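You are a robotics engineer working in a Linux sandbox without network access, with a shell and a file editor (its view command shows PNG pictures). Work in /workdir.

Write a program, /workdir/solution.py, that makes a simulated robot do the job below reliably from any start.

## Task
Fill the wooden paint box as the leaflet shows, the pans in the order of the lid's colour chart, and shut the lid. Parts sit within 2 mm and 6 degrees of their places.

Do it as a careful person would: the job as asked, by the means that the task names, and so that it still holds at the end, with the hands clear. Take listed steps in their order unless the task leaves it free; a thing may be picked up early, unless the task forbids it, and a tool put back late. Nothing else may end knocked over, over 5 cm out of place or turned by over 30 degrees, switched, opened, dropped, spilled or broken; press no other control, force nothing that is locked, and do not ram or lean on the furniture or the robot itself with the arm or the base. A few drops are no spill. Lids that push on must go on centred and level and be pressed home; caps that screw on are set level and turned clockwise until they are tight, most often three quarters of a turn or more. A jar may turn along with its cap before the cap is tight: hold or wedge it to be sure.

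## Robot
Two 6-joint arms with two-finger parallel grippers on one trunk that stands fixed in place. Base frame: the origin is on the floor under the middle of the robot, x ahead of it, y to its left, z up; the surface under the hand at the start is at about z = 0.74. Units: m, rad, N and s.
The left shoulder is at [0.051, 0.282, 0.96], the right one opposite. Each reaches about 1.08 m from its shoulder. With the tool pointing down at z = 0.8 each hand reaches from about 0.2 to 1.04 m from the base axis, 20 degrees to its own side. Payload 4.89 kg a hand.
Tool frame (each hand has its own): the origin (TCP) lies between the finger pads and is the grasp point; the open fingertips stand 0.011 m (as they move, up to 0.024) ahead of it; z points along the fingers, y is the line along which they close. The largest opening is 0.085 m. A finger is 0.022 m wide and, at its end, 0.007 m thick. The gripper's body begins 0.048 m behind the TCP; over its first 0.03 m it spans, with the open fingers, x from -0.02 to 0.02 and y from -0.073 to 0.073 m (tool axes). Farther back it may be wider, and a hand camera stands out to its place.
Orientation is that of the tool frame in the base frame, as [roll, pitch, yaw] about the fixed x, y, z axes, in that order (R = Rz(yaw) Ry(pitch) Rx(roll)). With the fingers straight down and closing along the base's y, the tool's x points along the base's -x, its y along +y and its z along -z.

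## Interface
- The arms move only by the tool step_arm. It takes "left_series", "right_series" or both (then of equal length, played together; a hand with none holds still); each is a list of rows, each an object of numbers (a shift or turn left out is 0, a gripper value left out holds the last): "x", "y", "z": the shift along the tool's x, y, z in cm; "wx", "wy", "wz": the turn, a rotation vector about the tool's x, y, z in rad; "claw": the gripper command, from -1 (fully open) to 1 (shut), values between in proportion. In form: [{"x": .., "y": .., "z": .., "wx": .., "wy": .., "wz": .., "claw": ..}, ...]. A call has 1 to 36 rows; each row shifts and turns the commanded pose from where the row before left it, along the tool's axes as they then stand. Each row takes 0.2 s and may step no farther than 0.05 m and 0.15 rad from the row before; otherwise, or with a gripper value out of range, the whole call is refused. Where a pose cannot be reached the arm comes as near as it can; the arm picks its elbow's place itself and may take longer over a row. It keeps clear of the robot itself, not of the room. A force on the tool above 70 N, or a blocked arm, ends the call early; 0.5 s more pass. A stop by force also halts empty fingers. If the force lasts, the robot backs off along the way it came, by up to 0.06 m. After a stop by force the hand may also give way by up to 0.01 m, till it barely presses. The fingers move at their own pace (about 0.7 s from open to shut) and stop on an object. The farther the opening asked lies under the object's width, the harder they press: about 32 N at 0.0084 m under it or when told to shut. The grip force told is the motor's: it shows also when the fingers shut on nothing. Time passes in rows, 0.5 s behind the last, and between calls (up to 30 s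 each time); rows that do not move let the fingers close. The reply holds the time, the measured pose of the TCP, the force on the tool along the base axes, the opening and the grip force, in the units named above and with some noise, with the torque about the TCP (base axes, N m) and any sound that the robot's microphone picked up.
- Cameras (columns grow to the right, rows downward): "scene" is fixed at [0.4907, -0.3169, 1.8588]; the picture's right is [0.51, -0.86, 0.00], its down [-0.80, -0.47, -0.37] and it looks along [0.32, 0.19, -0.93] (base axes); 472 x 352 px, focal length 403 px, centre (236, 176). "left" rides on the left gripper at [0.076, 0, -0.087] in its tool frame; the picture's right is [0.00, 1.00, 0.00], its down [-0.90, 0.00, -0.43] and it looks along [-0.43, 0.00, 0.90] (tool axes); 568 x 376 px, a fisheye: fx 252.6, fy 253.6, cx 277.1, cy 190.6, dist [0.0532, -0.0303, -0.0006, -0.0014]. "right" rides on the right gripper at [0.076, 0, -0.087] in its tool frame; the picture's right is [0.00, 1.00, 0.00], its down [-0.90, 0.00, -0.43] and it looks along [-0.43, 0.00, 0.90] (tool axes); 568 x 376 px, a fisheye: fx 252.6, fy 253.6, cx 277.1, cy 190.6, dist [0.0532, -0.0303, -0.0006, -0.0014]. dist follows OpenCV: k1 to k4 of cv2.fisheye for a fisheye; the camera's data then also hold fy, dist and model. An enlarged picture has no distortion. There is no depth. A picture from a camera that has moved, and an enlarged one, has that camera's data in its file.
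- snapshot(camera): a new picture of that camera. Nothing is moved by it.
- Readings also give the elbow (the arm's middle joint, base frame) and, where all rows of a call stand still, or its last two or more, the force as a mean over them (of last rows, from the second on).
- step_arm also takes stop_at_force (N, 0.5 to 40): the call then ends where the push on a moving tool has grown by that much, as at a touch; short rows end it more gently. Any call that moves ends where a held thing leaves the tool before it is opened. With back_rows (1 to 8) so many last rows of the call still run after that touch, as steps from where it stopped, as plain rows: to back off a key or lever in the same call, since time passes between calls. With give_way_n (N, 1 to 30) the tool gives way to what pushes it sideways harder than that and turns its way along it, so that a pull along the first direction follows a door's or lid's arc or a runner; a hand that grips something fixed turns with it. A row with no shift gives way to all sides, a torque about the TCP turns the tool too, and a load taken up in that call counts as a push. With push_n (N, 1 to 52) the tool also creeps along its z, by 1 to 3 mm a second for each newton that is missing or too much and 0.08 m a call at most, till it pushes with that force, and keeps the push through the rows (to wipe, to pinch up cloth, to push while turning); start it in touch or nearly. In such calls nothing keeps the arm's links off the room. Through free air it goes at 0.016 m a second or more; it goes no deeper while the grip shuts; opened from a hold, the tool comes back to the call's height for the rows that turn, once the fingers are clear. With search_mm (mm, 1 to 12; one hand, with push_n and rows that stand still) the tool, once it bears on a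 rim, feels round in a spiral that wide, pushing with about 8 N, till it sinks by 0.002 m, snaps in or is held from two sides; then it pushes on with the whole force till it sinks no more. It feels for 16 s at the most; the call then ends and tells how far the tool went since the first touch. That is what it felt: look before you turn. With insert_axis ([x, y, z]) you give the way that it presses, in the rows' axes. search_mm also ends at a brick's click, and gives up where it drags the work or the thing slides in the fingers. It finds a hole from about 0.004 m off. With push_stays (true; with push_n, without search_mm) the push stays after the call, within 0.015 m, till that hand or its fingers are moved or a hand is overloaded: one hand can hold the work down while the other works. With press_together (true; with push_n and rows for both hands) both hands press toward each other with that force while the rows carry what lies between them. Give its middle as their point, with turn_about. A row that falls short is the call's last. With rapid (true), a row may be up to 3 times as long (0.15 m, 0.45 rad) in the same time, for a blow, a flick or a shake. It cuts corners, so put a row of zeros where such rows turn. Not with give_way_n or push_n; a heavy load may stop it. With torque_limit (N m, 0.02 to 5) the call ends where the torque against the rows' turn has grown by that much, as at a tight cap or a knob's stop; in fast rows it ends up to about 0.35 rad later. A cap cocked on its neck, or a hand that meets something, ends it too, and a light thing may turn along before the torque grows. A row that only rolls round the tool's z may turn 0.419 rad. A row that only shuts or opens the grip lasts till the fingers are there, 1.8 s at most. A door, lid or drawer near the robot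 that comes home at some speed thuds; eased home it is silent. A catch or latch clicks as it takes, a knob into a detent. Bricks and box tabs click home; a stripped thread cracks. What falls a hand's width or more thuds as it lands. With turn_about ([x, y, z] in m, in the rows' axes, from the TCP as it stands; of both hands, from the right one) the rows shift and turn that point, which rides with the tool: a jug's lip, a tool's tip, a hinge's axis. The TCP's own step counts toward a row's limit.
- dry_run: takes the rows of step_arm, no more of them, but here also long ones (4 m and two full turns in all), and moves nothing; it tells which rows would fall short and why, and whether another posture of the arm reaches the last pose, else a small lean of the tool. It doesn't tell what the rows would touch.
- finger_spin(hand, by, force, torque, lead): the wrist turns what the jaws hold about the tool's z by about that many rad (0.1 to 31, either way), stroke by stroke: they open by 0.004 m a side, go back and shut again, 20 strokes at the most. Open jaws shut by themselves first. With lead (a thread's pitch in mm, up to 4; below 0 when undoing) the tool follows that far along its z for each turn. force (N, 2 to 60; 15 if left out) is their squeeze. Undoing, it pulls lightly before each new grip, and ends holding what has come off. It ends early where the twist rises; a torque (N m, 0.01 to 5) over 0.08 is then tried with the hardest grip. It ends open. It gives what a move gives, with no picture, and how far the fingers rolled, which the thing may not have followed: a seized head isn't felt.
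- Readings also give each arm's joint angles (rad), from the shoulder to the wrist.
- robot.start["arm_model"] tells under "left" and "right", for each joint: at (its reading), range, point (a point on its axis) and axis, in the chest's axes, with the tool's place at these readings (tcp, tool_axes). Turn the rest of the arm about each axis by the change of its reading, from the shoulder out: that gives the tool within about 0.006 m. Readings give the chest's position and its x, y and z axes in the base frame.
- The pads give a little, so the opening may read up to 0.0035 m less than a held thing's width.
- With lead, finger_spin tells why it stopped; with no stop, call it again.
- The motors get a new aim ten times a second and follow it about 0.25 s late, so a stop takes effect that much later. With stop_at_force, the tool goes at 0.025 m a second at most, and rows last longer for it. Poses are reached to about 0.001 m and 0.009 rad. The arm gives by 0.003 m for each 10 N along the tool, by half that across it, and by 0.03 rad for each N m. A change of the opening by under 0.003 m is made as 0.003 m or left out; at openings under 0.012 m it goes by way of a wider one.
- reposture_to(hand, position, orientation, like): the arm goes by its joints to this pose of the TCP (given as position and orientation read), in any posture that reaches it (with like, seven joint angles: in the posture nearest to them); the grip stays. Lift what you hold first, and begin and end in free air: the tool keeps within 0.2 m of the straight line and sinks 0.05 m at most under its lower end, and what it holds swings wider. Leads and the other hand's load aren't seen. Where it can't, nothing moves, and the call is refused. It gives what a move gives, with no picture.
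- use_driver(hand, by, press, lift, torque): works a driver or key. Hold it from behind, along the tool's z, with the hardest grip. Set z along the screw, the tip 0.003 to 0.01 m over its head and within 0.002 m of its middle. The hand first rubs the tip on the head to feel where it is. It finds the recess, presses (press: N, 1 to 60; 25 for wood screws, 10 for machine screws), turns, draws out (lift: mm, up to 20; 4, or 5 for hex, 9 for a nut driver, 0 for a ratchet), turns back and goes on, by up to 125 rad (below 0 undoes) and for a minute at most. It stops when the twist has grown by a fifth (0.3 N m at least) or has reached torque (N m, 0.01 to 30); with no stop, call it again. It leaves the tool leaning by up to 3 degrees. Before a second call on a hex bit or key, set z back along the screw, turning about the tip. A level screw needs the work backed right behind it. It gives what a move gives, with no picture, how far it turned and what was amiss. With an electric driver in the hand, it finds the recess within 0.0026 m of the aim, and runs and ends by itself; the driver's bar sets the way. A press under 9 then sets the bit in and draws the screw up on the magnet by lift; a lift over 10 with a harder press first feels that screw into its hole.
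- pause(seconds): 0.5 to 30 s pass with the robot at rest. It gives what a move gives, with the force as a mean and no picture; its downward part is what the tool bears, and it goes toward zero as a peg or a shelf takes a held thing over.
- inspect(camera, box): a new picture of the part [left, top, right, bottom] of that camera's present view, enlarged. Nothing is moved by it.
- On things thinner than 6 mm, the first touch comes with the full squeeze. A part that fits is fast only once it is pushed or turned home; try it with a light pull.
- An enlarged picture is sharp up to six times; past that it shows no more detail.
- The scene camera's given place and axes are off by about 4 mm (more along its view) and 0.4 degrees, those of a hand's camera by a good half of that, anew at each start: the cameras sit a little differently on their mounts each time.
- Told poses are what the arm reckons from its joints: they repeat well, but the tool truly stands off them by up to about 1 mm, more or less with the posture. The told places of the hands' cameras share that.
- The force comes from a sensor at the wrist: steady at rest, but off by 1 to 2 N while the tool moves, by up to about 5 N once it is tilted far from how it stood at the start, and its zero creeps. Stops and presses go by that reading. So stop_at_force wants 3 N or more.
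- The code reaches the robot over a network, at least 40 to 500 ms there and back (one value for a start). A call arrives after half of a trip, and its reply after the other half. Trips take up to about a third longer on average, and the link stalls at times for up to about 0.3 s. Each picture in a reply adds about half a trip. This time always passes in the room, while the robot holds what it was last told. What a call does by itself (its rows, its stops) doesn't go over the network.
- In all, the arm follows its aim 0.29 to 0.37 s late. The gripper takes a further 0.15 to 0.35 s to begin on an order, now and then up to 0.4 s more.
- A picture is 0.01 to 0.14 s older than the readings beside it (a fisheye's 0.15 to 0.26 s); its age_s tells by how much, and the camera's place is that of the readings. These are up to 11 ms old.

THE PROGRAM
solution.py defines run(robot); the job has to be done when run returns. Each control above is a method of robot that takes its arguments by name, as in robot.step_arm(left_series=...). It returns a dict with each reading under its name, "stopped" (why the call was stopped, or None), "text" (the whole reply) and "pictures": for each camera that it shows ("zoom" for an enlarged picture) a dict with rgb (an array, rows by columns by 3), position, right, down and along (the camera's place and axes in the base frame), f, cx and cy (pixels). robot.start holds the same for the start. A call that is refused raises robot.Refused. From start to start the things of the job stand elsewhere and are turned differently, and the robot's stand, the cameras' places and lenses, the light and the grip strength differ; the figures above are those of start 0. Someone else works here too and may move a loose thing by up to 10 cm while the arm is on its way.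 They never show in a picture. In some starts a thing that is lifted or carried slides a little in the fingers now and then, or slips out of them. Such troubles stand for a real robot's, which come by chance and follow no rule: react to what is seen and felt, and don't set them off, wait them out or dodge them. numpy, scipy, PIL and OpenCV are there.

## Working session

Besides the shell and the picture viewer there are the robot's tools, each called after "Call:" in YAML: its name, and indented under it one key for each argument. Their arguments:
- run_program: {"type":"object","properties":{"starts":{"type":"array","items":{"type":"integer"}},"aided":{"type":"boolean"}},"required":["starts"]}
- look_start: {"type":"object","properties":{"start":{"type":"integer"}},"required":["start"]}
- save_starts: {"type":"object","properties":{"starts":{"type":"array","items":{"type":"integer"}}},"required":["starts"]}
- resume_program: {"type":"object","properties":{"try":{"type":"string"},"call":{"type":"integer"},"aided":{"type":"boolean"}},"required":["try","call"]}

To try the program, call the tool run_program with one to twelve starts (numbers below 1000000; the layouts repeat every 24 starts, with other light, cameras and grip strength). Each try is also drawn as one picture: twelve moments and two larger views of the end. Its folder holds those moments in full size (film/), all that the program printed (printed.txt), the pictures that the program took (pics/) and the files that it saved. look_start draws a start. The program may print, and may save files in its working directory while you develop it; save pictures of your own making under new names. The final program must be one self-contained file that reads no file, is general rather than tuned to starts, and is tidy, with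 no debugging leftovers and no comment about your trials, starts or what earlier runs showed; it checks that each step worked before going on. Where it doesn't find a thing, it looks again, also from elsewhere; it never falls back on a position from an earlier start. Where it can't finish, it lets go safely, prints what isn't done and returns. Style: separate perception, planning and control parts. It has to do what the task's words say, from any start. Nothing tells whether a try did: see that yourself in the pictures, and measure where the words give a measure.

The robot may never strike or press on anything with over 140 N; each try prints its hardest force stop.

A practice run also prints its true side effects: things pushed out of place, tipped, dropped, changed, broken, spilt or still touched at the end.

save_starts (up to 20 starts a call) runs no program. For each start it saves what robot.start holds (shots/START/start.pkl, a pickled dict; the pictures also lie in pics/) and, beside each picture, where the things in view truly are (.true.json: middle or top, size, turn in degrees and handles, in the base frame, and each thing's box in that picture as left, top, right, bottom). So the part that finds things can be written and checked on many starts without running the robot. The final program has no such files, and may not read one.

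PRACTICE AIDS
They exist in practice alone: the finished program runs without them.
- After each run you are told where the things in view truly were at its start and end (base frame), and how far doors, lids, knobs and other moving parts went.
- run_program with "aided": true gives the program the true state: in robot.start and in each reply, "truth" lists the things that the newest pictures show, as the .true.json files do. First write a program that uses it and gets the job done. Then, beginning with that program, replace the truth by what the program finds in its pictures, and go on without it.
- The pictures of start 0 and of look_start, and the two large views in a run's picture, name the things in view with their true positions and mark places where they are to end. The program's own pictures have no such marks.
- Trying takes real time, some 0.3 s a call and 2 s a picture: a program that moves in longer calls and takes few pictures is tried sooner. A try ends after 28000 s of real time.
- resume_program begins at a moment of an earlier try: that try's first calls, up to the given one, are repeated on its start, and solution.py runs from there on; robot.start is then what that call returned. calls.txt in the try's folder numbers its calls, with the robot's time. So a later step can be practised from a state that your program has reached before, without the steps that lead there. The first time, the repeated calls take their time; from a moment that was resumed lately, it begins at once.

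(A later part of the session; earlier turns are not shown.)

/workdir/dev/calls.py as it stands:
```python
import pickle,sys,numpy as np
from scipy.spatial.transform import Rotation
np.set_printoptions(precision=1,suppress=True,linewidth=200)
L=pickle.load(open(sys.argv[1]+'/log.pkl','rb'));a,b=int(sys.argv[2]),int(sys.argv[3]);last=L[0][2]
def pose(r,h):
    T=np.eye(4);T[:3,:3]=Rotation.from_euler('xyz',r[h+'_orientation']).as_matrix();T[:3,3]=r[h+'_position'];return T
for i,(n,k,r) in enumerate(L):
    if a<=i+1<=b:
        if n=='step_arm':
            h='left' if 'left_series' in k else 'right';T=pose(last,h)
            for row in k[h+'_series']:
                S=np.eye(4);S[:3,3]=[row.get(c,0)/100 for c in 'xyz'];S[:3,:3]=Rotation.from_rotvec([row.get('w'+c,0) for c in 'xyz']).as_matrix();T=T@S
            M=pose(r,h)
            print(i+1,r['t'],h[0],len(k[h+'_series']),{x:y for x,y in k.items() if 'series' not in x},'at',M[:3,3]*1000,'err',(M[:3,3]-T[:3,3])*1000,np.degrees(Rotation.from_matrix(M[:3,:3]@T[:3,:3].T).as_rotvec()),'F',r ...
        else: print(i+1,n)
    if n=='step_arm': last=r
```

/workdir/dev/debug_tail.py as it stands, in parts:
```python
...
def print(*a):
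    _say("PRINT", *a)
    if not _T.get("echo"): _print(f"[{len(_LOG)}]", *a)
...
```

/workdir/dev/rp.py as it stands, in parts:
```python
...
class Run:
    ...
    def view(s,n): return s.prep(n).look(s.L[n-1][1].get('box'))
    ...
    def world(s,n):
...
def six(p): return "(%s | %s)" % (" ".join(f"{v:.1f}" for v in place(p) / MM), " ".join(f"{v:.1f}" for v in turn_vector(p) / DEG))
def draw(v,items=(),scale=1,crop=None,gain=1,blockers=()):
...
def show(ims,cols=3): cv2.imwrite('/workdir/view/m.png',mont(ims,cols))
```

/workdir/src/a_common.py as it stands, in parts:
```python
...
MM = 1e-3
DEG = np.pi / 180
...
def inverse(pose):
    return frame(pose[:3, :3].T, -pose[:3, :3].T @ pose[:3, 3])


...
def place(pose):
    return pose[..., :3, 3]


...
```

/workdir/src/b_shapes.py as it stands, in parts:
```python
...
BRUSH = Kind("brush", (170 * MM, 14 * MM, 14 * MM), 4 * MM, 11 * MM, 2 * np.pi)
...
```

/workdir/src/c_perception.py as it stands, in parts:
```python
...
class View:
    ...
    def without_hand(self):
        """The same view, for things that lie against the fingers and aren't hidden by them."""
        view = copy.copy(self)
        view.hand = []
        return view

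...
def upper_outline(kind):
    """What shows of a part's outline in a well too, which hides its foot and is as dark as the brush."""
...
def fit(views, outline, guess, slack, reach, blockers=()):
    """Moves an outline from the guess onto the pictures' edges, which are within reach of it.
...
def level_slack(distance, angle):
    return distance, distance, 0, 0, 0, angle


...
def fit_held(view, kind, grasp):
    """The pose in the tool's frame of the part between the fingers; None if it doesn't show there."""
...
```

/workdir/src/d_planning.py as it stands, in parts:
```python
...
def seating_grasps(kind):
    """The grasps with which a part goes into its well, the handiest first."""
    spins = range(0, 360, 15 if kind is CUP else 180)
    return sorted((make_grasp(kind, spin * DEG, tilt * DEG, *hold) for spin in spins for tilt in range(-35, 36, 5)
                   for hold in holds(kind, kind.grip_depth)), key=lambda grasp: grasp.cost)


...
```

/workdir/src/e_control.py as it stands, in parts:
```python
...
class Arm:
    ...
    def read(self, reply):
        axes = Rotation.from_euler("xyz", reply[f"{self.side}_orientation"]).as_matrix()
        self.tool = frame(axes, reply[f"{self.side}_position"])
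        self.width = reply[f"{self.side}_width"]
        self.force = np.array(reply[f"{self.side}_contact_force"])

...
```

Call:
run_program:
  starts: [0,1,3,4]

```text
start 0: the program ran to its end; ended at 644 s after 278 calls; force stops 0; side effects: none; picture: runs/011_start0/film.png
truly, at the start (base frame, m): wooden paint box middle [0.873, -0.013, 0.751], turned 20.0 degrees; large green pan middle [0.679, 0.326, 0.748], turned 79.0 degrees; large red pan middle [0.681, 0.19, 0.748], turned -14.0 degrees; large blue pan middle [0.8, 0.231, 0.748], turned 87.0 degrees; large yellow pan middle [0.887, 0.157, 0.748], turned -62.0 degrees; large black pan middle [0.973, 0.22, 0.748], turned 80.0 degrees; large pink pan middle [0.687, 0.093, 0.748], turned -158.0 degrees; large brown pan middle [0.722, -0.333, 0.748], turned 88.0 degrees; large teal pan middle [0.825, -0.301, 0.748], turned 108.0 degrees; large orange pan middle [0.682, -0.245, 0.748], turned -155.0 degrees; large purple pan middle [0.765, -0.175, 0.748], turned -64.0 degrees; steel water cup middle [0.695, -0.059, 0.751], turned -178.0 degrees; white wax block middle [0.94, 0.341, 0.747], turned -109.0 degrees; travel brush middle [0.909, -0.276, 0.747], turned 153.0 degrees; paint box lid middle [0.824, 0.122, 0.824], turned to 125.0 degrees (shut 0.0, open 125.0)
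truly, at the end (base frame, m): wooden paint box middle [0.871, -0.013, 0.751], turned 20.0 degrees; large red pan middle [0.826, 0.021, 0.763], turned 20.0 degrees; large black pan middle [0.906, -0.016, 0.763], turned -160.0 degrees; large pink pan middle [0.855, 0.032, 0.763], turned -160.0 degrees; large brown pan middle [0.877, -0.026, 0.763], turned -160.0 degrees; large purple pan middle [0.884, 0.043, 0.763], turned 20.0 degrees; steel water cup middle [0.933, 0.058, 0.761], turned -24.0 degrees; white wax block middle [0.954, 0.002, 0.764], turned -160.0 degrees
truly, parts that move: paint box lid turns from 0 (shut) to 125 (open) degrees: 125 at the start, -0 to 125 on the way, -0 at the end
[103] Trying again: the pink pan doesn't go into its well.
[260] Trying again: the brush doesn't sit well.
[279] The box is filled and shut.
cpu 88s sim 644s calls 279

start 1: the program ran to its end; ended at 549 s after 240 calls; force stops 0; side effects: none; picture: runs/011_start1/film.png
truly, at the start (base frame, m): wooden paint box middle [0.803, -0.18, 0.751], turned -87.0 degrees; large green pan middle [0.715, 0.171, 0.748], turned 95.0 degrees; large red pan middle [1.009, -0.075, 0.748], turned -83.0 degrees; large blue pan middle [0.654, -0.151, 0.748], turned -173.0 degrees; large yellow pan middle [0.667, 0.016, 0.748], turned -84.0 degrees; large black pan middle [0.628, -0.067, 0.748], turned 13.0 degrees; large pink pan middle [0.755, -0.009, 0.748], turned -113.0 degrees; large brown pan middle [0.58, -0.198, 0.748], turned 5.0 degrees; large teal pan middle [0.612, -0.456, 0.748], turned -35.0 degrees; large orange pan middle [0.644, -0.281, 0.748], turned 112.0 degrees; large purple pan middle [0.896, -0.426, 0.748], turned 103.0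 degrees; steel water cup middle [0.712, -0.435, 0.751], turned -39.0 degrees; white wax block middle [0.782, 0.068, 0.747], turned 175.0 degrees; travel brush middle [0.809, -0.418, 0.747], turned 177.0 degrees
truly, at the end (base frame, m): wooden paint box middle [0.801, -0.181, 0.751], turned -86.0 degrees; large green pan middle [0.785, -0.152, 0.763], turned 93.0 degrees; large red pan middle [0.847, -0.149, 0.763], turned -86.0 degrees; large blue pan middle [0.781, -0.091, 0.763], turned -86.0 degrees; large yellow pan middle [0.843, -0.087, 0.763], turned -86.0 degrees; large black pan middle [0.788, -0.214, 0.763], turned 94.0 degrees; large pink pan middle [0.849, -0.18, 0.763], turned -86.0 degrees; large brown pan middle [0.786, -0.183, 0.763], turned 94.0 degrees; large orange pan middle [0.845, -0.118, 0.763], turned -87.0 degrees; large purple pan middle [0.851, -0.21, 0.763], turned -86.0 degrees; steel water cup middle [0.852, -0.261, 0.761], turned -21.0 degrees; white wax block middle [0.792, -0.265, 0.764], turned 94.0 degrees
truly, parts that move: paint box lid turns from 0 (shut) to 125 (open) degrees: 125 at the start, -0 to 125 on the way, -0 at the end
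[47] Trying again: a part slipped out of the fingers.
[241] The box is filled and shut.
cpu 58s sim 549s calls 241

start 3: the program ran to its end; ended at 923 s after 329 calls; force stops 0; side effects: none; picture: runs/011_start3/film.png
truly, at the start (base frame, m): wooden paint box middle [0.687, 0.058, 0.751], turned 5.0 degrees; large green pan middle [0.793, 0.221, 0.748], turned 49.0 degrees; large red pan middle [0.659, 0.232, 0.748], turned -144.0 degrees; large blue pan middle [0.793, 0.308, 0.748], turned -145.0 degrees; large yellow pan middle [0.621, 0.392, 0.748], turned 96.0 degrees; large black pan middle [0.874, 0.375, 0.748], turned -13.0 degrees; large pink pan middle [1.021, 0.225, 0.748], turned -9.0 degrees; large brown pan middle [0.978, 0.023, 0.748], turned -170.0 degrees; large teal pan middle [0.641, -0.101, 0.748], turned -110.0 degrees; large orange pan middle [0.859, -0.041, 0.748], turned 176.0 degrees; large purple pan middle [0.753, -0.313, 0.748], turned -22.0 degrees; steel water cup middle [0.651, -0.219, 0.751], turned 113.0 degrees; white wax block middle [0.708, 0.361, 0.747], turned 73.0 degrees; travel brush middle [0.768, -0.172, 0.747], turned 170.0 degrees; paint box lid middle [0.674, 0.202, 0.824], turned to 125.0 degrees (shut 0.0, open 125.0)
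truly, at the end (base frame, m): wooden paint box middle [0.68, 0.052, 0.751], turned 4.0 degrees; large green pan middle [0.652, 0.036, 0.763], turned -176.0 degrees; large red pan middle [0.647, 0.098, 0.763], turned -176.0 degrees; large blue pan middle [0.59, 0.032, 0.763], turned 4.0 degrees; large yellow pan middle [0.586, 0.094, 0.763], turned 4.0 degrees; large black pan middle [0.714, 0.04, 0.763], turned 4.0 degrees; large pink pan middle [0.678, 0.1, 0.763], turned 4.0 degrees; large brown pan middle [0.683, 0.038, 0.763], turned 4.0 degrees; large teal pan middle [0.621, 0.034, 0.763], turned -176.0 degrees; large orange pan middle [0.617, 0.096, 0.763], turned -176.0 degrees; large purple pan middle [0.709, 0.102, 0.763], turned 4.0 degrees; steel water cup middle [0.76, 0.103, 0.761], turned -168.0 degrees; white wax block middle [0.764, 0.044, 0.764], turned -176.0 degrees; travel brush middle [0.687, -0.011, 0.765], turned -103.0 degrees; paint box lid middle [0.67, 0.196, 0.824], turned to 125.0 degrees (shut 0.0, open 125.0); paint box leaflet middle [1.005, -0.308, 0.873], turned -75.0 degrees
truly, parts that move: paint box lid turns from 0 (shut) to 125 (open) degrees: 125 at the start, 125 to 125 on the way, 125 at the end
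[39] Trying again: a part slipped out of the fingers.
[132] Trying again: a part slipped out of the fingers.
[176] Trying again: the green pan doesn't keep its place.
[184] Trying again: the green pan doesn't keep its place.
[192] Trying again: the green pan doesn't keep its place.
[200] Trying again: the green pan doesn't keep its place.
[208] Trying again: the green pan doesn't keep its place.
[216] Trying again: the green pan doesn't keep its place.
[323] Trying again: no hand gets at the brush.
[329] Trying again: no hand gets at the brush.
[330] untimeError: debug abort

cpu 166s sim 923s calls 330

start 4: the program ran to its end; ended at 903 s after 340 calls; force stops 0; side effects: none; picture: runs/011_start4/film.png
truly, at the start (base frame, m): wooden paint box middle [0.882, -0.095, 0.751], turned 3.0 degrees; large green pan middle [0.57, 0.205, 0.748], turned -79.0 degrees; large red pan middle [0.779, 0.063, 0.748], turned 82.0 degrees; large blue pan middle [0.639, 0.155, 0.748], turned -96.0 degrees; large yellow pan middle [0.954, 0.044, 0.748], turned -27.0 degrees; large black pan middle [0.815, 0.175, 0.748], turned -145.0 degrees; large pink pan middle [0.687, -0.149, 0.748], turned 147.0 degrees; large brown pan middle [0.72, -0.232, 0.748], turned -180.0 degrees; large teal pan middle [0.551, -0.204, 0.748], turned 35.0 degrees; large orange pan middle [0.624, -0.292, 0.748], turned 22.0 degrees; large purple pan middle [0.781, -0.451, 0.748], turned 51.0 degrees; steel water cup middle [0.705, -0.407, 0.751], turned 95.0 degrees; white wax block middle [0.629, 0.031, 0.747], turned 117.0 degrees; travel brush middle [0.801, -0.297, 0.747], turned 146.0 degrees; paint box lid middle [0.875, 0.049, 0.824], turned to 125.0 degrees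 (shut 0.0, open 125.0)
truly, at the end (base frame, m): wooden paint box middle [0.879, -0.1, 0.751], turned 3.0 degrees; large green pan middle [0.85, -0.115, 0.763], turned -177.0 degrees; large red pan middle [0.848, -0.053, 0.763], turned -177.0 degrees; large blue pan middle [0.788, -0.118, 0.763], turned -177.0 degrees; large yellow pan middle [0.785, -0.056, 0.763], turned 3.0 degrees; large black pan middle [0.912, -0.112, 0.763], turned 2.0 degrees; large pink pan middle [0.878, -0.052, 0.763], turned -177.0 degrees; large brown pan middle [0.881, -0.115, 0.763], turned -177.0 degrees; large teal pan middle [0.819, -0.117, 0.763], turned 2.0 degrees; large orange pan middle [0.816, -0.055, 0.763], turned 3.0 degrees; large purple pan middle [0.909, -0.051, 0.763], turned 4.0 degrees; steel water cup middle [0.96, -0.051, 0.761], turned 122.0 degrees; white wax block middle [0.963, -0.11, 0.764], turned 3.0 degrees; travel brush middle [0.882, -0.163, 0.765], turned -108.0 degrees
truly, parts that move: paint box lid turns from 0 (shut) to 125 (open) degrees: 125 at the start, 66.2 to 125 on the way, 66.2 at the end
[66] Trying again: the orange pan doesn't show.
[185] Trying again: the purple pan doesn't go into its well.
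[302] Trying again: a part slipped out of the fingers.
[340] Trying again: the lid doesn't stand as it should.
[341] untimeError: debug abort

cpu 128s sim 903s calls 341
```

```bash
cd /workdir; cat /tmp/a.txt | tail -11; grep -v "^\[[0-9]* [0-9]*s\] distinct" runs/011_start0/trace.txt | cut -c1-200 | awk -F'[][ ]' '($2>=30 && $2<=56)||($2>=84&&$2<=125)||($2>=245)' | grep -v "sits_well.*True sup 1.00"
```

```text
13 LID82l20 F:yellL20w38c1 LID125l20 F:blueL38w26c5 LID0l0 13
14 LID82l20 F:blueL20w38c1 LID125l20 F:yellL45w26c7 blacR10w38c5 wateR25w44c3 LID0r10 14
15 LID82r20 F:blacL20w38c2 LID125r20 F:greeR30w26c3 wax R30w24c4 LID0r0 17
16 LID0l10 8
17 browR25w38c3 LID0r0 8
18 LID82l20 F:red L10w38c0 F:wax L10w24c1 LID125l20 yellL20w38c3 blueL35w38c6 F:blacL30w26c4 LID0l0 14
19 yellR30w38c5 red R25w38c3 pinkL25w38c4 LID0r0 6
20 LID0r25 3
21 F:blueR20w26c3 F:greeL50w38c8 LID0r0 13
22 LID82l20 F:blueL10w26c0 LID125l20 F:red L30w26c4 F:pinkL50w26c9 purpL15w38c4 F:blacL38w38c6 LID0l0 14
23 yellL25w38c4 blueL35w38c5 wateL30w44c4 LID0l0 13
[30 36s] find_box 874.4,-13.4,762.0@19.8
[30 36s] read_chart usual
[34 72s] PICK yellow pan left tilt 50 w38 o50 fetch
[40 88s] RELEASE off (0.1 0.0 0.3 | -0.2 -0.0 0.1) w 37.8 F [ 1.7 -0.4  2.7]
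[44 94s] PICK yellow pan left tilt 0 w38 o50 
[50 105s] fit_held sup 1.00 (-1.0 -0.0 -1.8 | 0.0 0.8 0.2)
[50 105s] fit_box sup 1.00 1.00 (-0.4 0.4 -0.2 | -0.0 -0.0 0.1) 873.9,-13.1,761.8@19.9
[52 109s] RELEASE off (0.0 0.2 -1.2 | -0.3 0.6 -0.0) w 37.8 F [-0.2  0.3 -0.1]
[55 113s] fit_box sup 1.00 1.00 (-0.3 0.1 -0.2 | -0.0 -0.0 -0.0) 873.6,-13.1,761.8@19.9
[86 182s] PICK pink pan right tilt 25 w38 o50 
[92 194s] fit_held sup 0.99 (0.5 0.0 0.6 | 0.0 -1.1 -0.2)
[92 194s] fit_box sup 0.95 0.95 (0.6 0.6 1.3 | -0.0 -0.3 0.4) 873.9,-12.2,763.3@20.2
[96 200s] fit_held sup 1.00 (0.1 0.0 0.8 | 0.1 -1.1 -0.2)
[96 200s] fit_box sup 0.95 0.95 (0.2 0.1 1.3 | -0.0 -0.3 -0.0) 874.0,-12.0,763.3@20.2
[100 206s] fit_held sup 1.00 (0.1 0.0 0.8 | 0.1 -1.1 -0.2)
[100 206s] fit_box sup 0.95 0.95 (-0.4 0.2 1.3 | -0.0 -0.3 0.0) 873.5,-12.0,763.3@20.2
[103 212s] PRINT Trying again: the pink pan doesn't go into its well.
[106 220s] RELEASE off (0.1 -0.4 0.1 | 0.2 0.0 0.0) w 37.8 F [ 0.6 -0.8  1. ]
[111 231s] PICK pink pan left tilt 0 w38 o50 
[117 242s] fit_held sup 0.99 (0.4 0.0 -1.3 | 0.0 -1.2 0.1)
[117 242s] fit_box sup 0.90 0.90 (-0.2 -1.0 -0.2 | -0.1 -0.2 -0.3) 873.7,-13.1,761.8@19.9
[119 247s] RELEASE off (-0.7 -0.3 -1.3 | -0.2 1.2 0.0) w 37.8 F [ 1.2  0.8 -0.5]
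[122 250s] fit_box sup 0.92 0.92 (-0.1 -0.1 -0.2 | -0.1 -0.2 -0.0) 873.7,-13.2,761.8@19.9
[124 255s] PICK purple pan left tilt 10 w38 o50 
[246 529s] fit_box sup 0.85 0.85 (-0.1 -0.3 -0.3 | 0.1 0.0 -0.0) 871.0,-12.8,761.7@20.1
[246 529s] sits_well water cup True sup 0.98 (0.0 -0.5 0.0 | 0.0 0.0 -0.0)
[249 540s] PICK brush right tilt 5 w14 o26 
[255 553s] fit_held sup 0.69 0.15 max 0.71 (-1.6 -0.5 0.1 | -0.0 -1.3 0.1)
[255 553s] fit_box sup 0.79 0.79 (0.4 0.1 0.9 | 0.0 -0.1 0.1) 871.4,-12.6,762.9@20.2
[257 558s] RELEASE off (-2.9 0.8 -2.2 | 0.3 1.4 -0.2) w 14.0 F [ 0.  -0.2  0.5]
[260 561s] fit_box sup 0.81 0.81 (-0.2 -0.0 0.8 | -0.0 -0.2 0.1) 871.2,-12.6,762.8@20.3
[260 561s] sits_well brush False sup 0.55 (0.7 0.3 0.0 | -0.0 0.0 -0.3)
[260 561s] PRINT Trying again: the brush doesn't sit well.
[260 561s] SEARCH brush [ 0.893 -0.071  0.765]
[266 577s] find_fallen sup 0.39 0.71 max 0.72 893.6,-69.9,766.4@20.1 tilt 3
[266 577s] search 893.6,-69.9,766.4@20.1
[268 600s] fit_box sup 0.67 0.67 (-0.2 0.9 0.8 | -0.1 -0.1 -0.0) 870.7,-11.8,762.8@20.2
[268 600s] sits_well yellow pan True sup 0.67 (-0.7 0.8 0.0 | 0.0 0.0 -0.0)
[268 600s] sits_well orange pan True sup 0.67 (-0.4 0.5 0.0 | 0.0 0.0 -0.0)
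[268 600s] sits_well red pan True sup 0.67 (-0.3 0.2 0.0 | 0.0 0.0 0.1)
[268 600s] sits_well pink pan True sup 0.80 (-0.5 -0.2 0.0 | 0.0 0.0 0.0)
[268 600s] sits_well purple pan True sup 0.81 (0.3 0.6 -0.0 | -0.0 0.0 -0.0)
[268 600s] sits_well blue pan True sup 0.80 (-0.5 0.0 0.0 | 0.0 0.0 0.3)
[268 600s] sits_well teal pan True sup 0.82 (-0.1 -0.3 0.0 | 0.0 0.0 -0.1)
[268 600s] sits_well green pan True sup 0.84 (-0.4 -0.2 0.0 | -0.0 0.0 0.0)
[268 600s] sits_well brown pan True sup 0.82 (-0.2 -0.4 0.0 | -0.0 0.0 0.4)
[268 600s] sits_well black pan True sup 0.85 (0.4 -0.4 -0.0 | -0.0 0.0 0.3)
[268 600s] sits_well water cup True sup 0.75 (0.3 0.3 0.0 | -0.0 -0.0 0.0)
[268 600s] sits_well brush True sup 0.84 (1.3 0.3 -0.0 | -0.0 0.0 -0.4)
[268 600s] LEAD_LID 125 -> 0
[273 628s] heard: click
[275 631s] lid_angle 0.991401540602456 sup 1.00 1.00 max 1.00
[277 637s] STOP row 18 (left hand): the force on the tool changed by as muc
[279 644s] PRINT The box is filled and shut.
```

```bash
cd /workdir && python3 dev/calls.py runs/011_start0 86 103 | cut -c1-200; head -3 runs/011_start0/trace.txt | cut -c1-200; grep -E "fit_box|PICK" runs/011_start0/trace.txt | cut -c1-110; cat dev/rp.py
```

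```text
86 inspect
87 183.6 r 5 {} at [675.3  88.9 790.2] err [0.4 0.  0.2] [-0.  -0.3 -0. ] F [0.3, -0.4, 1.0] w 0.0499 0.0 
88 185.7 r 7 {'stop_at_force': 5} at [682.6  92.4 771.1] err [-0.1  0.3 -0.7] [-0.3  0.1 -0. ] F [-0.2, -0.9, 1.0] w 0.0499 0.0 
89 187.0 r 1 {} at [682.6  92.4 771.1] err [0. 0. 0.] [0.  0.  0.1] F [-0.2, -0.5, 1.1] w 0.0378 31.9 
90 189.1 r 7 {} at [667.4  85.8 811.9] err [ 0.3  0.2 -0.2] [0.3 0.1 0. ] F [0.9, -0.9, 0.7] w 0.0378 31.2 
91 193.8 r 19 {} at [850.6  29.4 817.5] err [-0.4 -0.5  0.7] [-0.  -0.1  0.2] F [0.4, -0.7, 0.5] w 0.0378 32.1 
92 inspect
93 196.1 r 6 {} at [851.   31.1 798.9] err [0.  0.6 0.3] [0.2 0.1 0. ] F [0.6, -0.8, 1.3] w 0.0378 31.7 
94 198.4 r 8 {'stop_at_force': 8} at [852.5  30.  791.4] err [ 1.5 -0.5  3.5] [ 0.2 -0.5  0. ] F [2.6, 0.8, 6.2] w 0.0378 31.6 
95 200.1 r 5 {} at [849.7  29.8 814. ] err [-0.9  0.4 -3.5] [-0.2  0.3  0.1] F [0.3, -0.8, 0.7] w 0.0378 31.9 
96 inspect
97 201.9 r 4 {} at [851.6  31.  798.2] err [ 0.1  0.2 -0.3] [-0.1 -0.1 -0.5] F [0.3, -0.5, 1.2] w 0.0378 32.0 
98 204.2 r 8 {'stop_at_force': 8} at [852.3  30.8 791.5] err [0.8 0.  3.6] [-0.  -0.2 -0. ] F [2.6, 0.0, 6.5] w 0.0378 32.0 
99 205.6 r 4 {} at [848.7  28.8 810.9] err [-1.  -1.  -3.1] [-0.3  0.5  0.6] F [0.2, -0.5, 0.5] w 0.0378 31.8 
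100 inspect
101 207.7 r 5 {} at [851.   31.6 797.9] err [ 0.1  0.8 -0.5] [ 0.3  0.2 -0.4] F [0.7, -0.6, 1.0] w 0.0378 31.9 
102 210.0 r 8 {'stop_at_force': 8} at [852.4  30.3 791.4] err [ 1.5 -0.5  3.5] [ 0.1 -0.2  0. ] F [1.8, 0.4, 6.0] w 0.0378 31.4 
103 211.5 r 4 {} at [847.1  28.6 807.5] err [-1.6 -0.2 -3.4] [-0.  0.  0.] F [-0.1, -0.7, 0.6] w 0.0378 32.0 
[4 5s] calibrated_mount sup 0.99(1.1 -1.3 -2.5 | 0.0 0.0 -0.0)
[18 21s] calibrated_mount sup 0.98(2.4 -0.8 3.2 | 0.0 -0.0 -0.1)
[30 36s] find_box 874.4,-13.4,762.0@19.8
[34 72s] PICK yellow pan left tilt 50 w38 o50 fetch
[44 94s] PICK yellow pan left tilt 0 w38 o50 
[50 105s] fit_box sup 1.00 1.00 (-0.4 0.4 -0.2 | -0.0 -0.0 0.1) 873.9,-13.1,761.8@19.9
[55 113s] fit_box sup 1.00 1.00 (-0.3 0.1 -0.2 | -0.0 -0.0 -0.0) 873.6,-13.1,761.8@19.9
[58 122s] PICK orange pan right tilt 0 w38 o50 
[64 133s] fit_box sup 0.88 0.88 (0.8 1.2 1.1 | -0.0 -0.2 0.3) 873.9,-11.7,763.1@20.1
[69 141s] fit_box sup 0.93 0.93 (-0.0 0.1 1.3 | -0.0 -0.2 -0.0) 873.9,-11.5,763.3@20.1
[72 149s] PICK red pan left tilt 5 w38 o50 
[78 164s] fit_box sup 0.91 0.91 (-0.7 -1.4 0.1 | -0.1 -0.1 -0.3) 873.7,-13.1,762.1@19.8
[83 172s] fit_box sup 0.93 0.93 (-0.1 0.1 0.1 | -0.1 -0.2 -0.0) 873.5,-13.0,762.1@19.8
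[86 182s] PICK pink pan right tilt 25 w38 o50 
[92 194s] fit_box sup 0.95 0.95 (0.6 0.6 1.3 | -0.0 -0.3 0.4) 873.9,-12.2,763.3@20.2
[96 200s] fit_box sup 0.95 0.95 (0.2 0.1 1.3 | -0.0 -0.3 -0.0) 874.0,-12.0,763.3@20.2
[100 206s] fit_box sup 0.95 0.95 (-0.4 0.2 1.3 | -0.0 -0.3 0.0) 873.5,-12.0,763.3@20.2
[111 231s] PICK pink pan left tilt 0 w38 o50 
[117 242s] fit_box sup 0.90 0.90 (-0.2 -1.0 -0.2 | -0.1 -0.2 -0.3) 873.7,-13.1,761.8@19.9
[122 250s] fit_box sup 0.92 0.92 (-0.1 -0.1 -0.2 | -0.1 -0.2 -0.0) 873.7,-13.2,761.8@19.9
[124 255s] PICK purple pan left tilt 10 w38 o50 
[130 266s] fit_box sup 0.93 0.93 (-0.1 0.0 -0.3 | -0.0 -0.2 0.1) 873.5,-13.2,761.7@20.0
[136 280s] fit_box sup 0.97 0.97 (-1.0 0.7 -0.3 | -0.0 -0.2 0.1) 872.3,-12.8,761.7@20.1
[138 287s] PICK blue pan left tilt 10 w38 o50 
[144 303s] fit_box sup 0.89 0.89 (0.2 0.1 0.2 | -0.1 -0.2 -0.1) 872.5,-12.7,762.2@20.0
[149 310s] fit_box sup 0.88 0.88 (-0.1 -0.1 0.0 | -0.1 -0.2 -0.0) 872.4,-12.8,762.0@20.0
[152 320s] PICK teal pan right tilt 0 w38 o50 
[158 331s] fit_box sup 0.87 0.87 (0.1 1.2 0.9 | -0.1 -0.2 0.3) 872.1,-11.7,762.9@20.3
[163 339s] fit_box sup 0.85 0.85 (-0.3 0.3 0.8 | -0.1 -0.2 0.0) 871.8,-11.5,762.8@20.3
[166 348s] PICK green pan left tilt 10 w38 o50 
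[172 363s] fit_box sup 0.88 0.88 (-0.0 -1.5 -0.3 | -0.1 -0.2 -0.3) 872.3,-12.9,761.7@20.0
[176 369s] fit_box sup 0.92 0.92 (-0.2 -0.0 -0.4 | -0.1 -0.2 -0.0) 872.2,-13.0,761.6@19.9
[181 377s] fit_box sup 0.90 0.90 (-0.2 0.1 -0.2 | -0.1 -0.2 -0.0) 872.0,-12.9,761.8@19.9
[184 387s] PICK brown pan right tilt 5 w38 o50 
[190 399s] fit_box sup 0.87 0.87 (0.0 0.7 0.9 | 0.1 -0.2 0.4) 871.7,-12.2,762.9@20.3
[195 407s] fit_box sup 0.86 0.86 (-0.2 0.3 1.0 | 0.0 -0.2 0.0) 871.4,-12.0,763.0@20.4
[198 418s] PICK black pan left tilt 20 w46 o58 fetch
[208 438s] PICK black pan left tilt 20 w38 o50 
[214 453s] fit_box sup 0.96 0.96 (0.1 -1.1 -0.2 | 0.0 -0.2 -0.3) 871.9,-13.0,761.8@20.0
[219 461s] fit_box sup 0.95 0.95 (-0.0 0.0 -0.3 | 0.0 -0.3 0.0) 871.9,-13.0,761.7@20.0
[221 469s] PICK wax block left tilt 25 w24 o36 
[228 489s] fit_box sup 0.89 0.89 (-1.0 0.1 -0.5 | 0.1 0.0 0.0) 870.9,-13.2,761.5@20.1
[233 497s] fit_box sup 0.92 0.92 (-0.2 -0.0 -0.4 | 0.1 0.0 0.0) 870.7,-13.3,761.6@20.1
[235 507s] PICK water cup left tilt 15 w44 o56 
[241 521s] fit_box sup 0.88 0.88 (0.5 0.7 -0.2 | 0.1 0.0 0.0) 871.0,-12.5,761.8@20.1
[246 529s] fit_box sup 0.85 0.85 (-0.1 -0.3 -0.3 | 0.1 0.0 -0.0) 871.0,-12.8,761.7@20.1
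[249 540s] PICK brush right tilt 5 w14 o26 
[255 553s] fit_box sup 0.79 0.79 (0.4 0.1 0.9 | 0.0 -0.1 0.1) 871.4,-12.6,762.9@20.2
[260 561s] fit_box sup 0.81 0.81 (-0.2 -0.0 0.8 | -0.0 -0.2 0.1) 871.2,-12.6,762.8@20.3
[268 600s] fit_box sup 0.67 0.67 (-0.2 0.9 0.8 | -0.1 -0.1 -0.0) 870.7,-11.8,762.8@20.2
"""Offline helpers: load a run's views, replay a run."""
import pickle,glob,os,sys,time
from PIL import Image
for _f in sorted(glob.glob('/workdir/src/*.py')): exec(compile(open(_f).read(),_f,'exec'))
np.set_printoptions(precision=3,suppress=True,linewidth=200)
sys.path.insert(0,'/workdir/dev');from mont import mont
def load(run):
    run=glob.glob(f'/workdir/runs/{run}')[0]
    L=pickle.load(open(run+'/log.pkl','rb'));F=sorted(f for f in glob.glob(run+'/pics/*.png') if '/000_' not in f);k=0
    for n,a,r in L:
        for c,p in r['pictures'].items():
            if n=='start': p['file']=f'{run}/pics/000_{c}.png'
            else: p['file']=F[k] if k<len(F) else None;k+=1
    return L
def filled(r):
    return dict(r,pictures={c:dict(p,rgb=np.array(Image.open(p['file']).convert('RGB'))) for c,p in r['pictures'].items()})
class Fake:
    Refused=ValueError
    def __init__(s,L): s.L=L;s.i=1;s.start=filled(L[0][2])
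    def __getattr__(s,name):
        def call(**k):
            n,a,r=s.L[s.i];s.i+=1
            assert n==name and set(a)==set(k),('diverged',s.i,n,name,list(a),list(k))
            return filled(r)
        return call
class Run:
    def __init__(s,name):
        s.L=load(name);s.f=Fake(s.L);s.arms={h:Arm(s.f,h) for h in SIDES};s.trace=open(glob.glob(f'/workdir/runs/{name}')[0]+'/trace.txt').read().split('\n')
        for i,(n,a,r) in enumerate(s.L):
            if n=='inspect' and a['box']==Arm.FINGERS: s.prep(i+1).calibrate()
    def prep(s,n):
        a=s.L[n-1][1];arm=s.arms[a['camera']]
        arm.read([r for m,_,r in s.L[:n] if m in('step_arm','start')][-1]);s.f.i=n-1;return arm
    def view(s,n): return s.prep(n).look(s.L[n-1][1].get('box'))
    def pics(s,a=0,b=9999): return [i+1 for i,(n,_,_) in enumerate(s.L) if n in('inspect','snapshot') and a<=i+1<=b]
    def world(s,n):
        import re
        box=None;seated=set()
        for l in s.trace:
            m=re.match(r'\[(\d+) ',l)
            if not m or int(m[1])>n: continue
            q=re.search(r'(?:find_box|fit_box).* (\S+),(\S+),(\S+)@(\S+)$',l)
            if q: box=shift(*(float(q[i])*MM for i in(1,2,3)))@turn(float(q[4])*DEG*Z)
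            q=re.search(r'sits_well (.*) True',l)
            if q: seated.add(q[1])
        W=World(.45,1.25,-.8,shift(1.3,-.9,TABLE),box)
        for nm,k,w in [(c+' pan',PAN,w) for c,w in zip(PAINTS,PAN_WELLS)]+[(k.name,k,w) for k,w in OTHER_WELLS.items()]:
            W.parts.append(Part(nm,k,shift(*w,k.size[2]/2-k.well_depth),None,None,nm in seated))
        return W
def six(p): return "(%s | %s)" % (" ".join(f"{v:.1f}" for v in place(p) / MM), " ".join(f"{v:.1f}" for v in turn_vector(p) / DEG))
def draw(v,items=(),scale=1,crop=None,gain=1,blockers=()):
    im=cv2.resize(np.clip(v.rgb*gain,0,255).astype(np.uint8)[...,::-1],None,fx=scale,fy=scale,interpolation=cv2.INTER_CUBIC)
    for outline,pose in items:
        tol=max(.45*MM,.9*v.pixel_size(place(pose)))
        for g in outline(apply(inverse(pose),v.eye)):
            P,A,O=find_edges(v,pose,g,1.5*tol,blockers)
            for p,o in zip(v.project(apply(pose,P)),O):
                cv2.circle(im,tuple(np.round((p+.5)*scale-.5).astype(int).tolist()),1,(0,255,0) if abs(o)<tol else (0,0,255),-1)
    if crop is not None:
        c=(v.project(crop[0])*scale).astype(int);w,h=crop[1:];x=max(0,min(c[0]-w//2,im.shape[1]-w));y=max(0,min(c[1]-h//2,im.shape[0]-h));im=im[y:y+h,x:x+w]
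    return im
def show(ims,cols=3): cv2.imwrite('/workdir/view/m.png',mont(ims,cols))
```

```bash
cd /workdir && export OMP_NUM_THREADS=1 OPENBLAS_NUM_THREADS=1 && cat > /tmp/v.py <<'EOF'
exec(open('dev/rp.py').read())
R=Run('011_start0')
for n in (93,94,97,98,101,102):
    r=R.L[n-1][2];print(n,r['right_contact_force'],r['right_wrist_torque'],r['right_joint angles'])
print(R.L[93][2]['text'][:600])
ims=[]
for n in (92,96,100):
    v=R.view(n);W=R.world(n)
    ims.append(draw(v,[(box_outline,W.box)],1))
show(ims,3)
EOF
python3 /tmp/v.py
```

```text
93 [0.6, -0.8, 1.3] [0.09, 0.18, 0.05] [0.372, 1.051, 0.0, 1.033, 2.508, 1.573, 0.012]
94 [2.6, 0.8, 6.2] [0.17, 0.08, 0.0] [0.372, 1.063, 0.0, 1.037, 2.531, 1.578, 0.012]
97 [0.3, -0.5, 1.2] [0.05, 0.15, 0.04] [0.374, 1.054, 0.0, 1.028, 2.505, 1.585, 0.021]
98 [2.6, 0.0, 6.5] [0.13, 0.2, 0.04] [0.372, 1.063, 0.0, 1.031, 2.52, 1.58, 0.012]
101 [0.7, -0.6, 1.0] [0.07, 0.19, 0.07] [0.372, 1.052, 0.0, 1.031, 2.505, 1.576, 0.023]
102 [1.8, 0.4, 6.0] [0.11, 0.12, 0.03] [0.372, 1.063, 0.0, 1.033, 2.522, 1.58, 0.012]
t: 198.4
left_position: [0.3997, 0.4196, 1.0007]
left_orientation: [3.14, 0.0, -3.138]
left_contact_force: [-0.6, 0.4, -0.8]
left_mean force: [-0.65, 0.58, -0.77]
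left_wrist_torque: [-0.06, -0.11, -0.01]
left_width: 0.046
left_grasp_force: 0.1
left_joint angles: [-0.401, -0.396, 0.0, 2.25, 1.855, 1.573, -0.4]
left_elbow: [-0.0879, 0.3491, 1.3519]
right_position: [0.8525, 0.03, 0.7914]
right_orientation: [-3.14, 0.431, -2.784]
right_contact_force: [2.6, 0.8, 6.2]
right_mean force: [2.59, 0.71, 6.2]
right_wrist_torque: [0.17, 0.08, 0.0]
right_width: 0.0378
right_grasp_force: 31.6
right_joint ang
```

View /workdir/view/m.png

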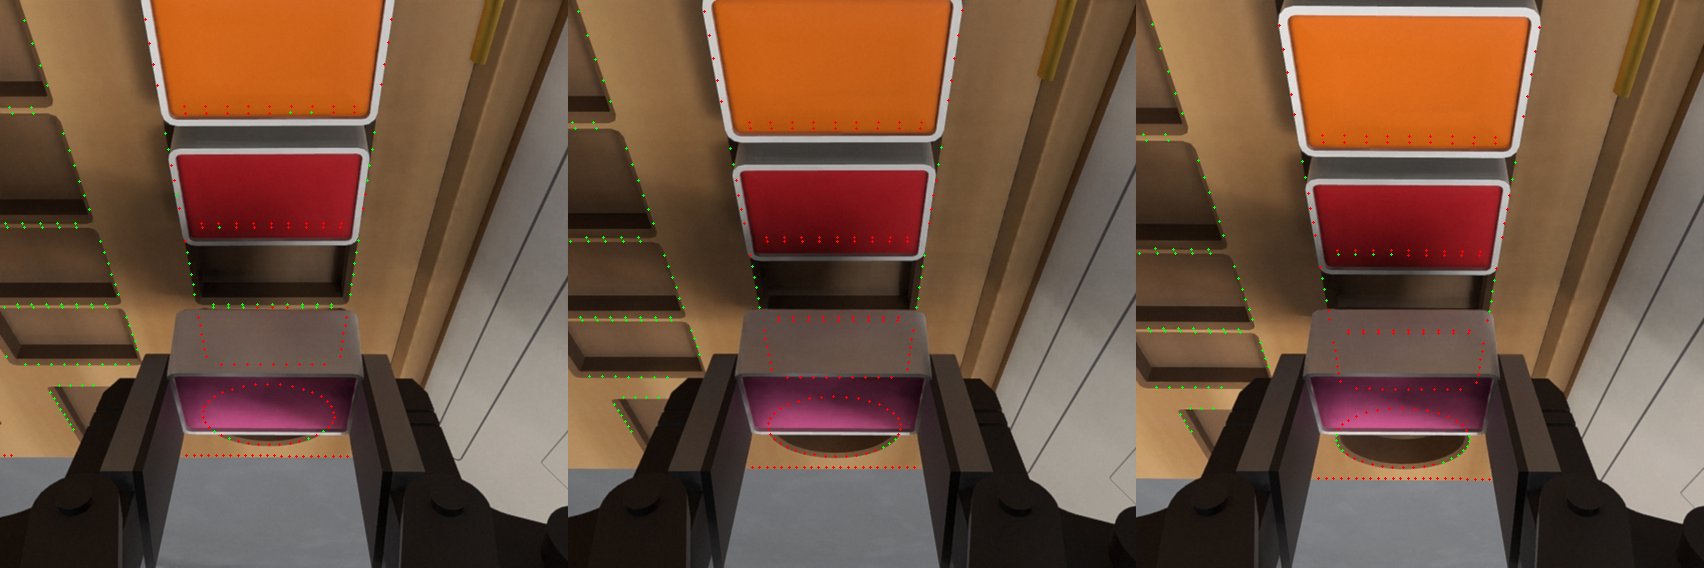

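```bash
cd /workdir && export OMP_NUM_THREADS=1 OPENBLAS_NUM_THREADS=1 && for s in 1 3 4; do echo == $s; grep -E "brush|fit_held" runs/011_start$s/trace.txt | grep -v distinct | tail -9 | cut -c1-150; done; cat > /tmp/v.py <<'EOF'
exec(open('dev/rp.py').read())
R=Run('011_start0')
ims=[]
v=R.view(255);W=R.world(255)
g=[g for g in seating_grasps(BRUSH) if abs(np.arccos(-g.tool[2,2])/DEG-5)<.1 and g.opening>.025]
for x in g:
    if (v.tool@inverse(x.tool))[:3,0]@W.box[:3,0]>.995:
        h=fit_held(v,BRUSH,x);print(six(x.tool@h))
        ims.append(draw(v.without_hand(),[(brush_outline,v.tool@h)],2.5,(place(v.tool@h),700,900)))
v=R.view(260);W=R.world(260);p=W.parts[-1]
f=fit([v],upper_outline(BRUSH),W.box@p.seat,level_slack(3*MM,4*DEG),2.5*MM);print(f.support)
ims.append(draw(v,[(upper_outline(BRUSH),f.pose)],2.5,(place(f.pose),700,900)))
show(ims,3)
EOF
python3 /tmp/v.py
```

```text
== 1
[158 368s] fit_held sup 0.99 (0.8 -0.0 -0.9 | 0.0 -1.1 -0.0)
[171 392s] fit_held sup 0.99 (0.6 -0.0 -1.2 | 0.0 -1.0 -0.1)
[184 417s] fit_held sup 0.99 (0.8 -0.0 -0.8 | 0.0 -1.1 -0.1)
[197 442s] fit_held sup 0.72 0.68 max 0.76 (-0.5 0.1 0.1 | 0.0 -0.2 -0.4)
[210 468s] fit_held sup 0.88 (-0.3 0.2 0.0 | -0.1 -0.5 0.0)
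[217 480s] PICK brush right tilt 0 w14 o26 
[223 492s] fit_held sup 0.76 0.19 max 0.76 (0.1 -0.5 0.1 | -0.0 -0.6 0.3)
[228 501s] sits_well brush True sup 0.78 (-0.2 0.8 -0.0 | -0.0 0.0 -0.6)
[230 504s] sits_well brush True sup 0.80 (-0.6 0.9 0.0 | -0.0 0.0 0.1)
== 3
[304 824s] PICK brush right tilt 0 w14 o26 
[310 835s] fit_held sup 0.70 0.39 max 0.71 (-1.3 -0.1 0.1 | -0.0 -0.1 -0.2)
[315 843s] sits_well brush True sup 0.80 (1.4 -0.7 0.0 | -0.0 0.0 -0.3)
[317 846s] sits_well brush False sup 0.74 (1.6 0.6 0.0 | -0.0 0.0 -1.3)
[317 846s] SEARCH brush [ 0.684 -0.01   0.765]
[323 860s] PRINT Trying again: no hand gets at the brush.
[323 860s] SEARCH brush [ 0.687 -0.01   0.762]
[329 900s] PRINT Trying again: no hand gets at the brush.
[329 900s] SEARCH brush [ 0.687 -0.01   0.761]
== 4
[255 678s] fit_held sup 0.97 (1.5 0.1 -1.2 | -0.0 -0.5 -0.0)
[272 726s] fit_held sup 0.98 (-3.7 0.0 -2.5 | 0.0 0.5 -0.0)
[287 766s] fit_held sup 0.64 0.58 max 0.83 (-2.4 -0.0 -6.9 | -0.1 31.7 -0.7)
[291 774s] fit_held sup 0.61 0.42 max 0.76 (0.6 -0.0 -7.1 | -0.0 17.3 -0.2)
[313 824s] fit_held sup 0.95 (0.5 0.3 -1.2 | 0.5 -1.6 0.0)
[320 840s] PICK brush right tilt 0 w14 o26 
[326 853s] fit_held sup 0.79 0.34 max 0.79 (-0.2 -0.1 0.2 | -0.0 -0.1 -0.3)
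[331 863s] sits_well brush True sup 0.77 (-0.8 -0.9 0.0 | -0.0 0.0 0.1)
[333 868s] sits_well brush True sup 0.77 (-0.3 0.8 -0.0 | -0.0 -0.0 -1.5)
(-1.6 -0.5 0.1 | -0.0 -1.3 0.1)
0.57
```

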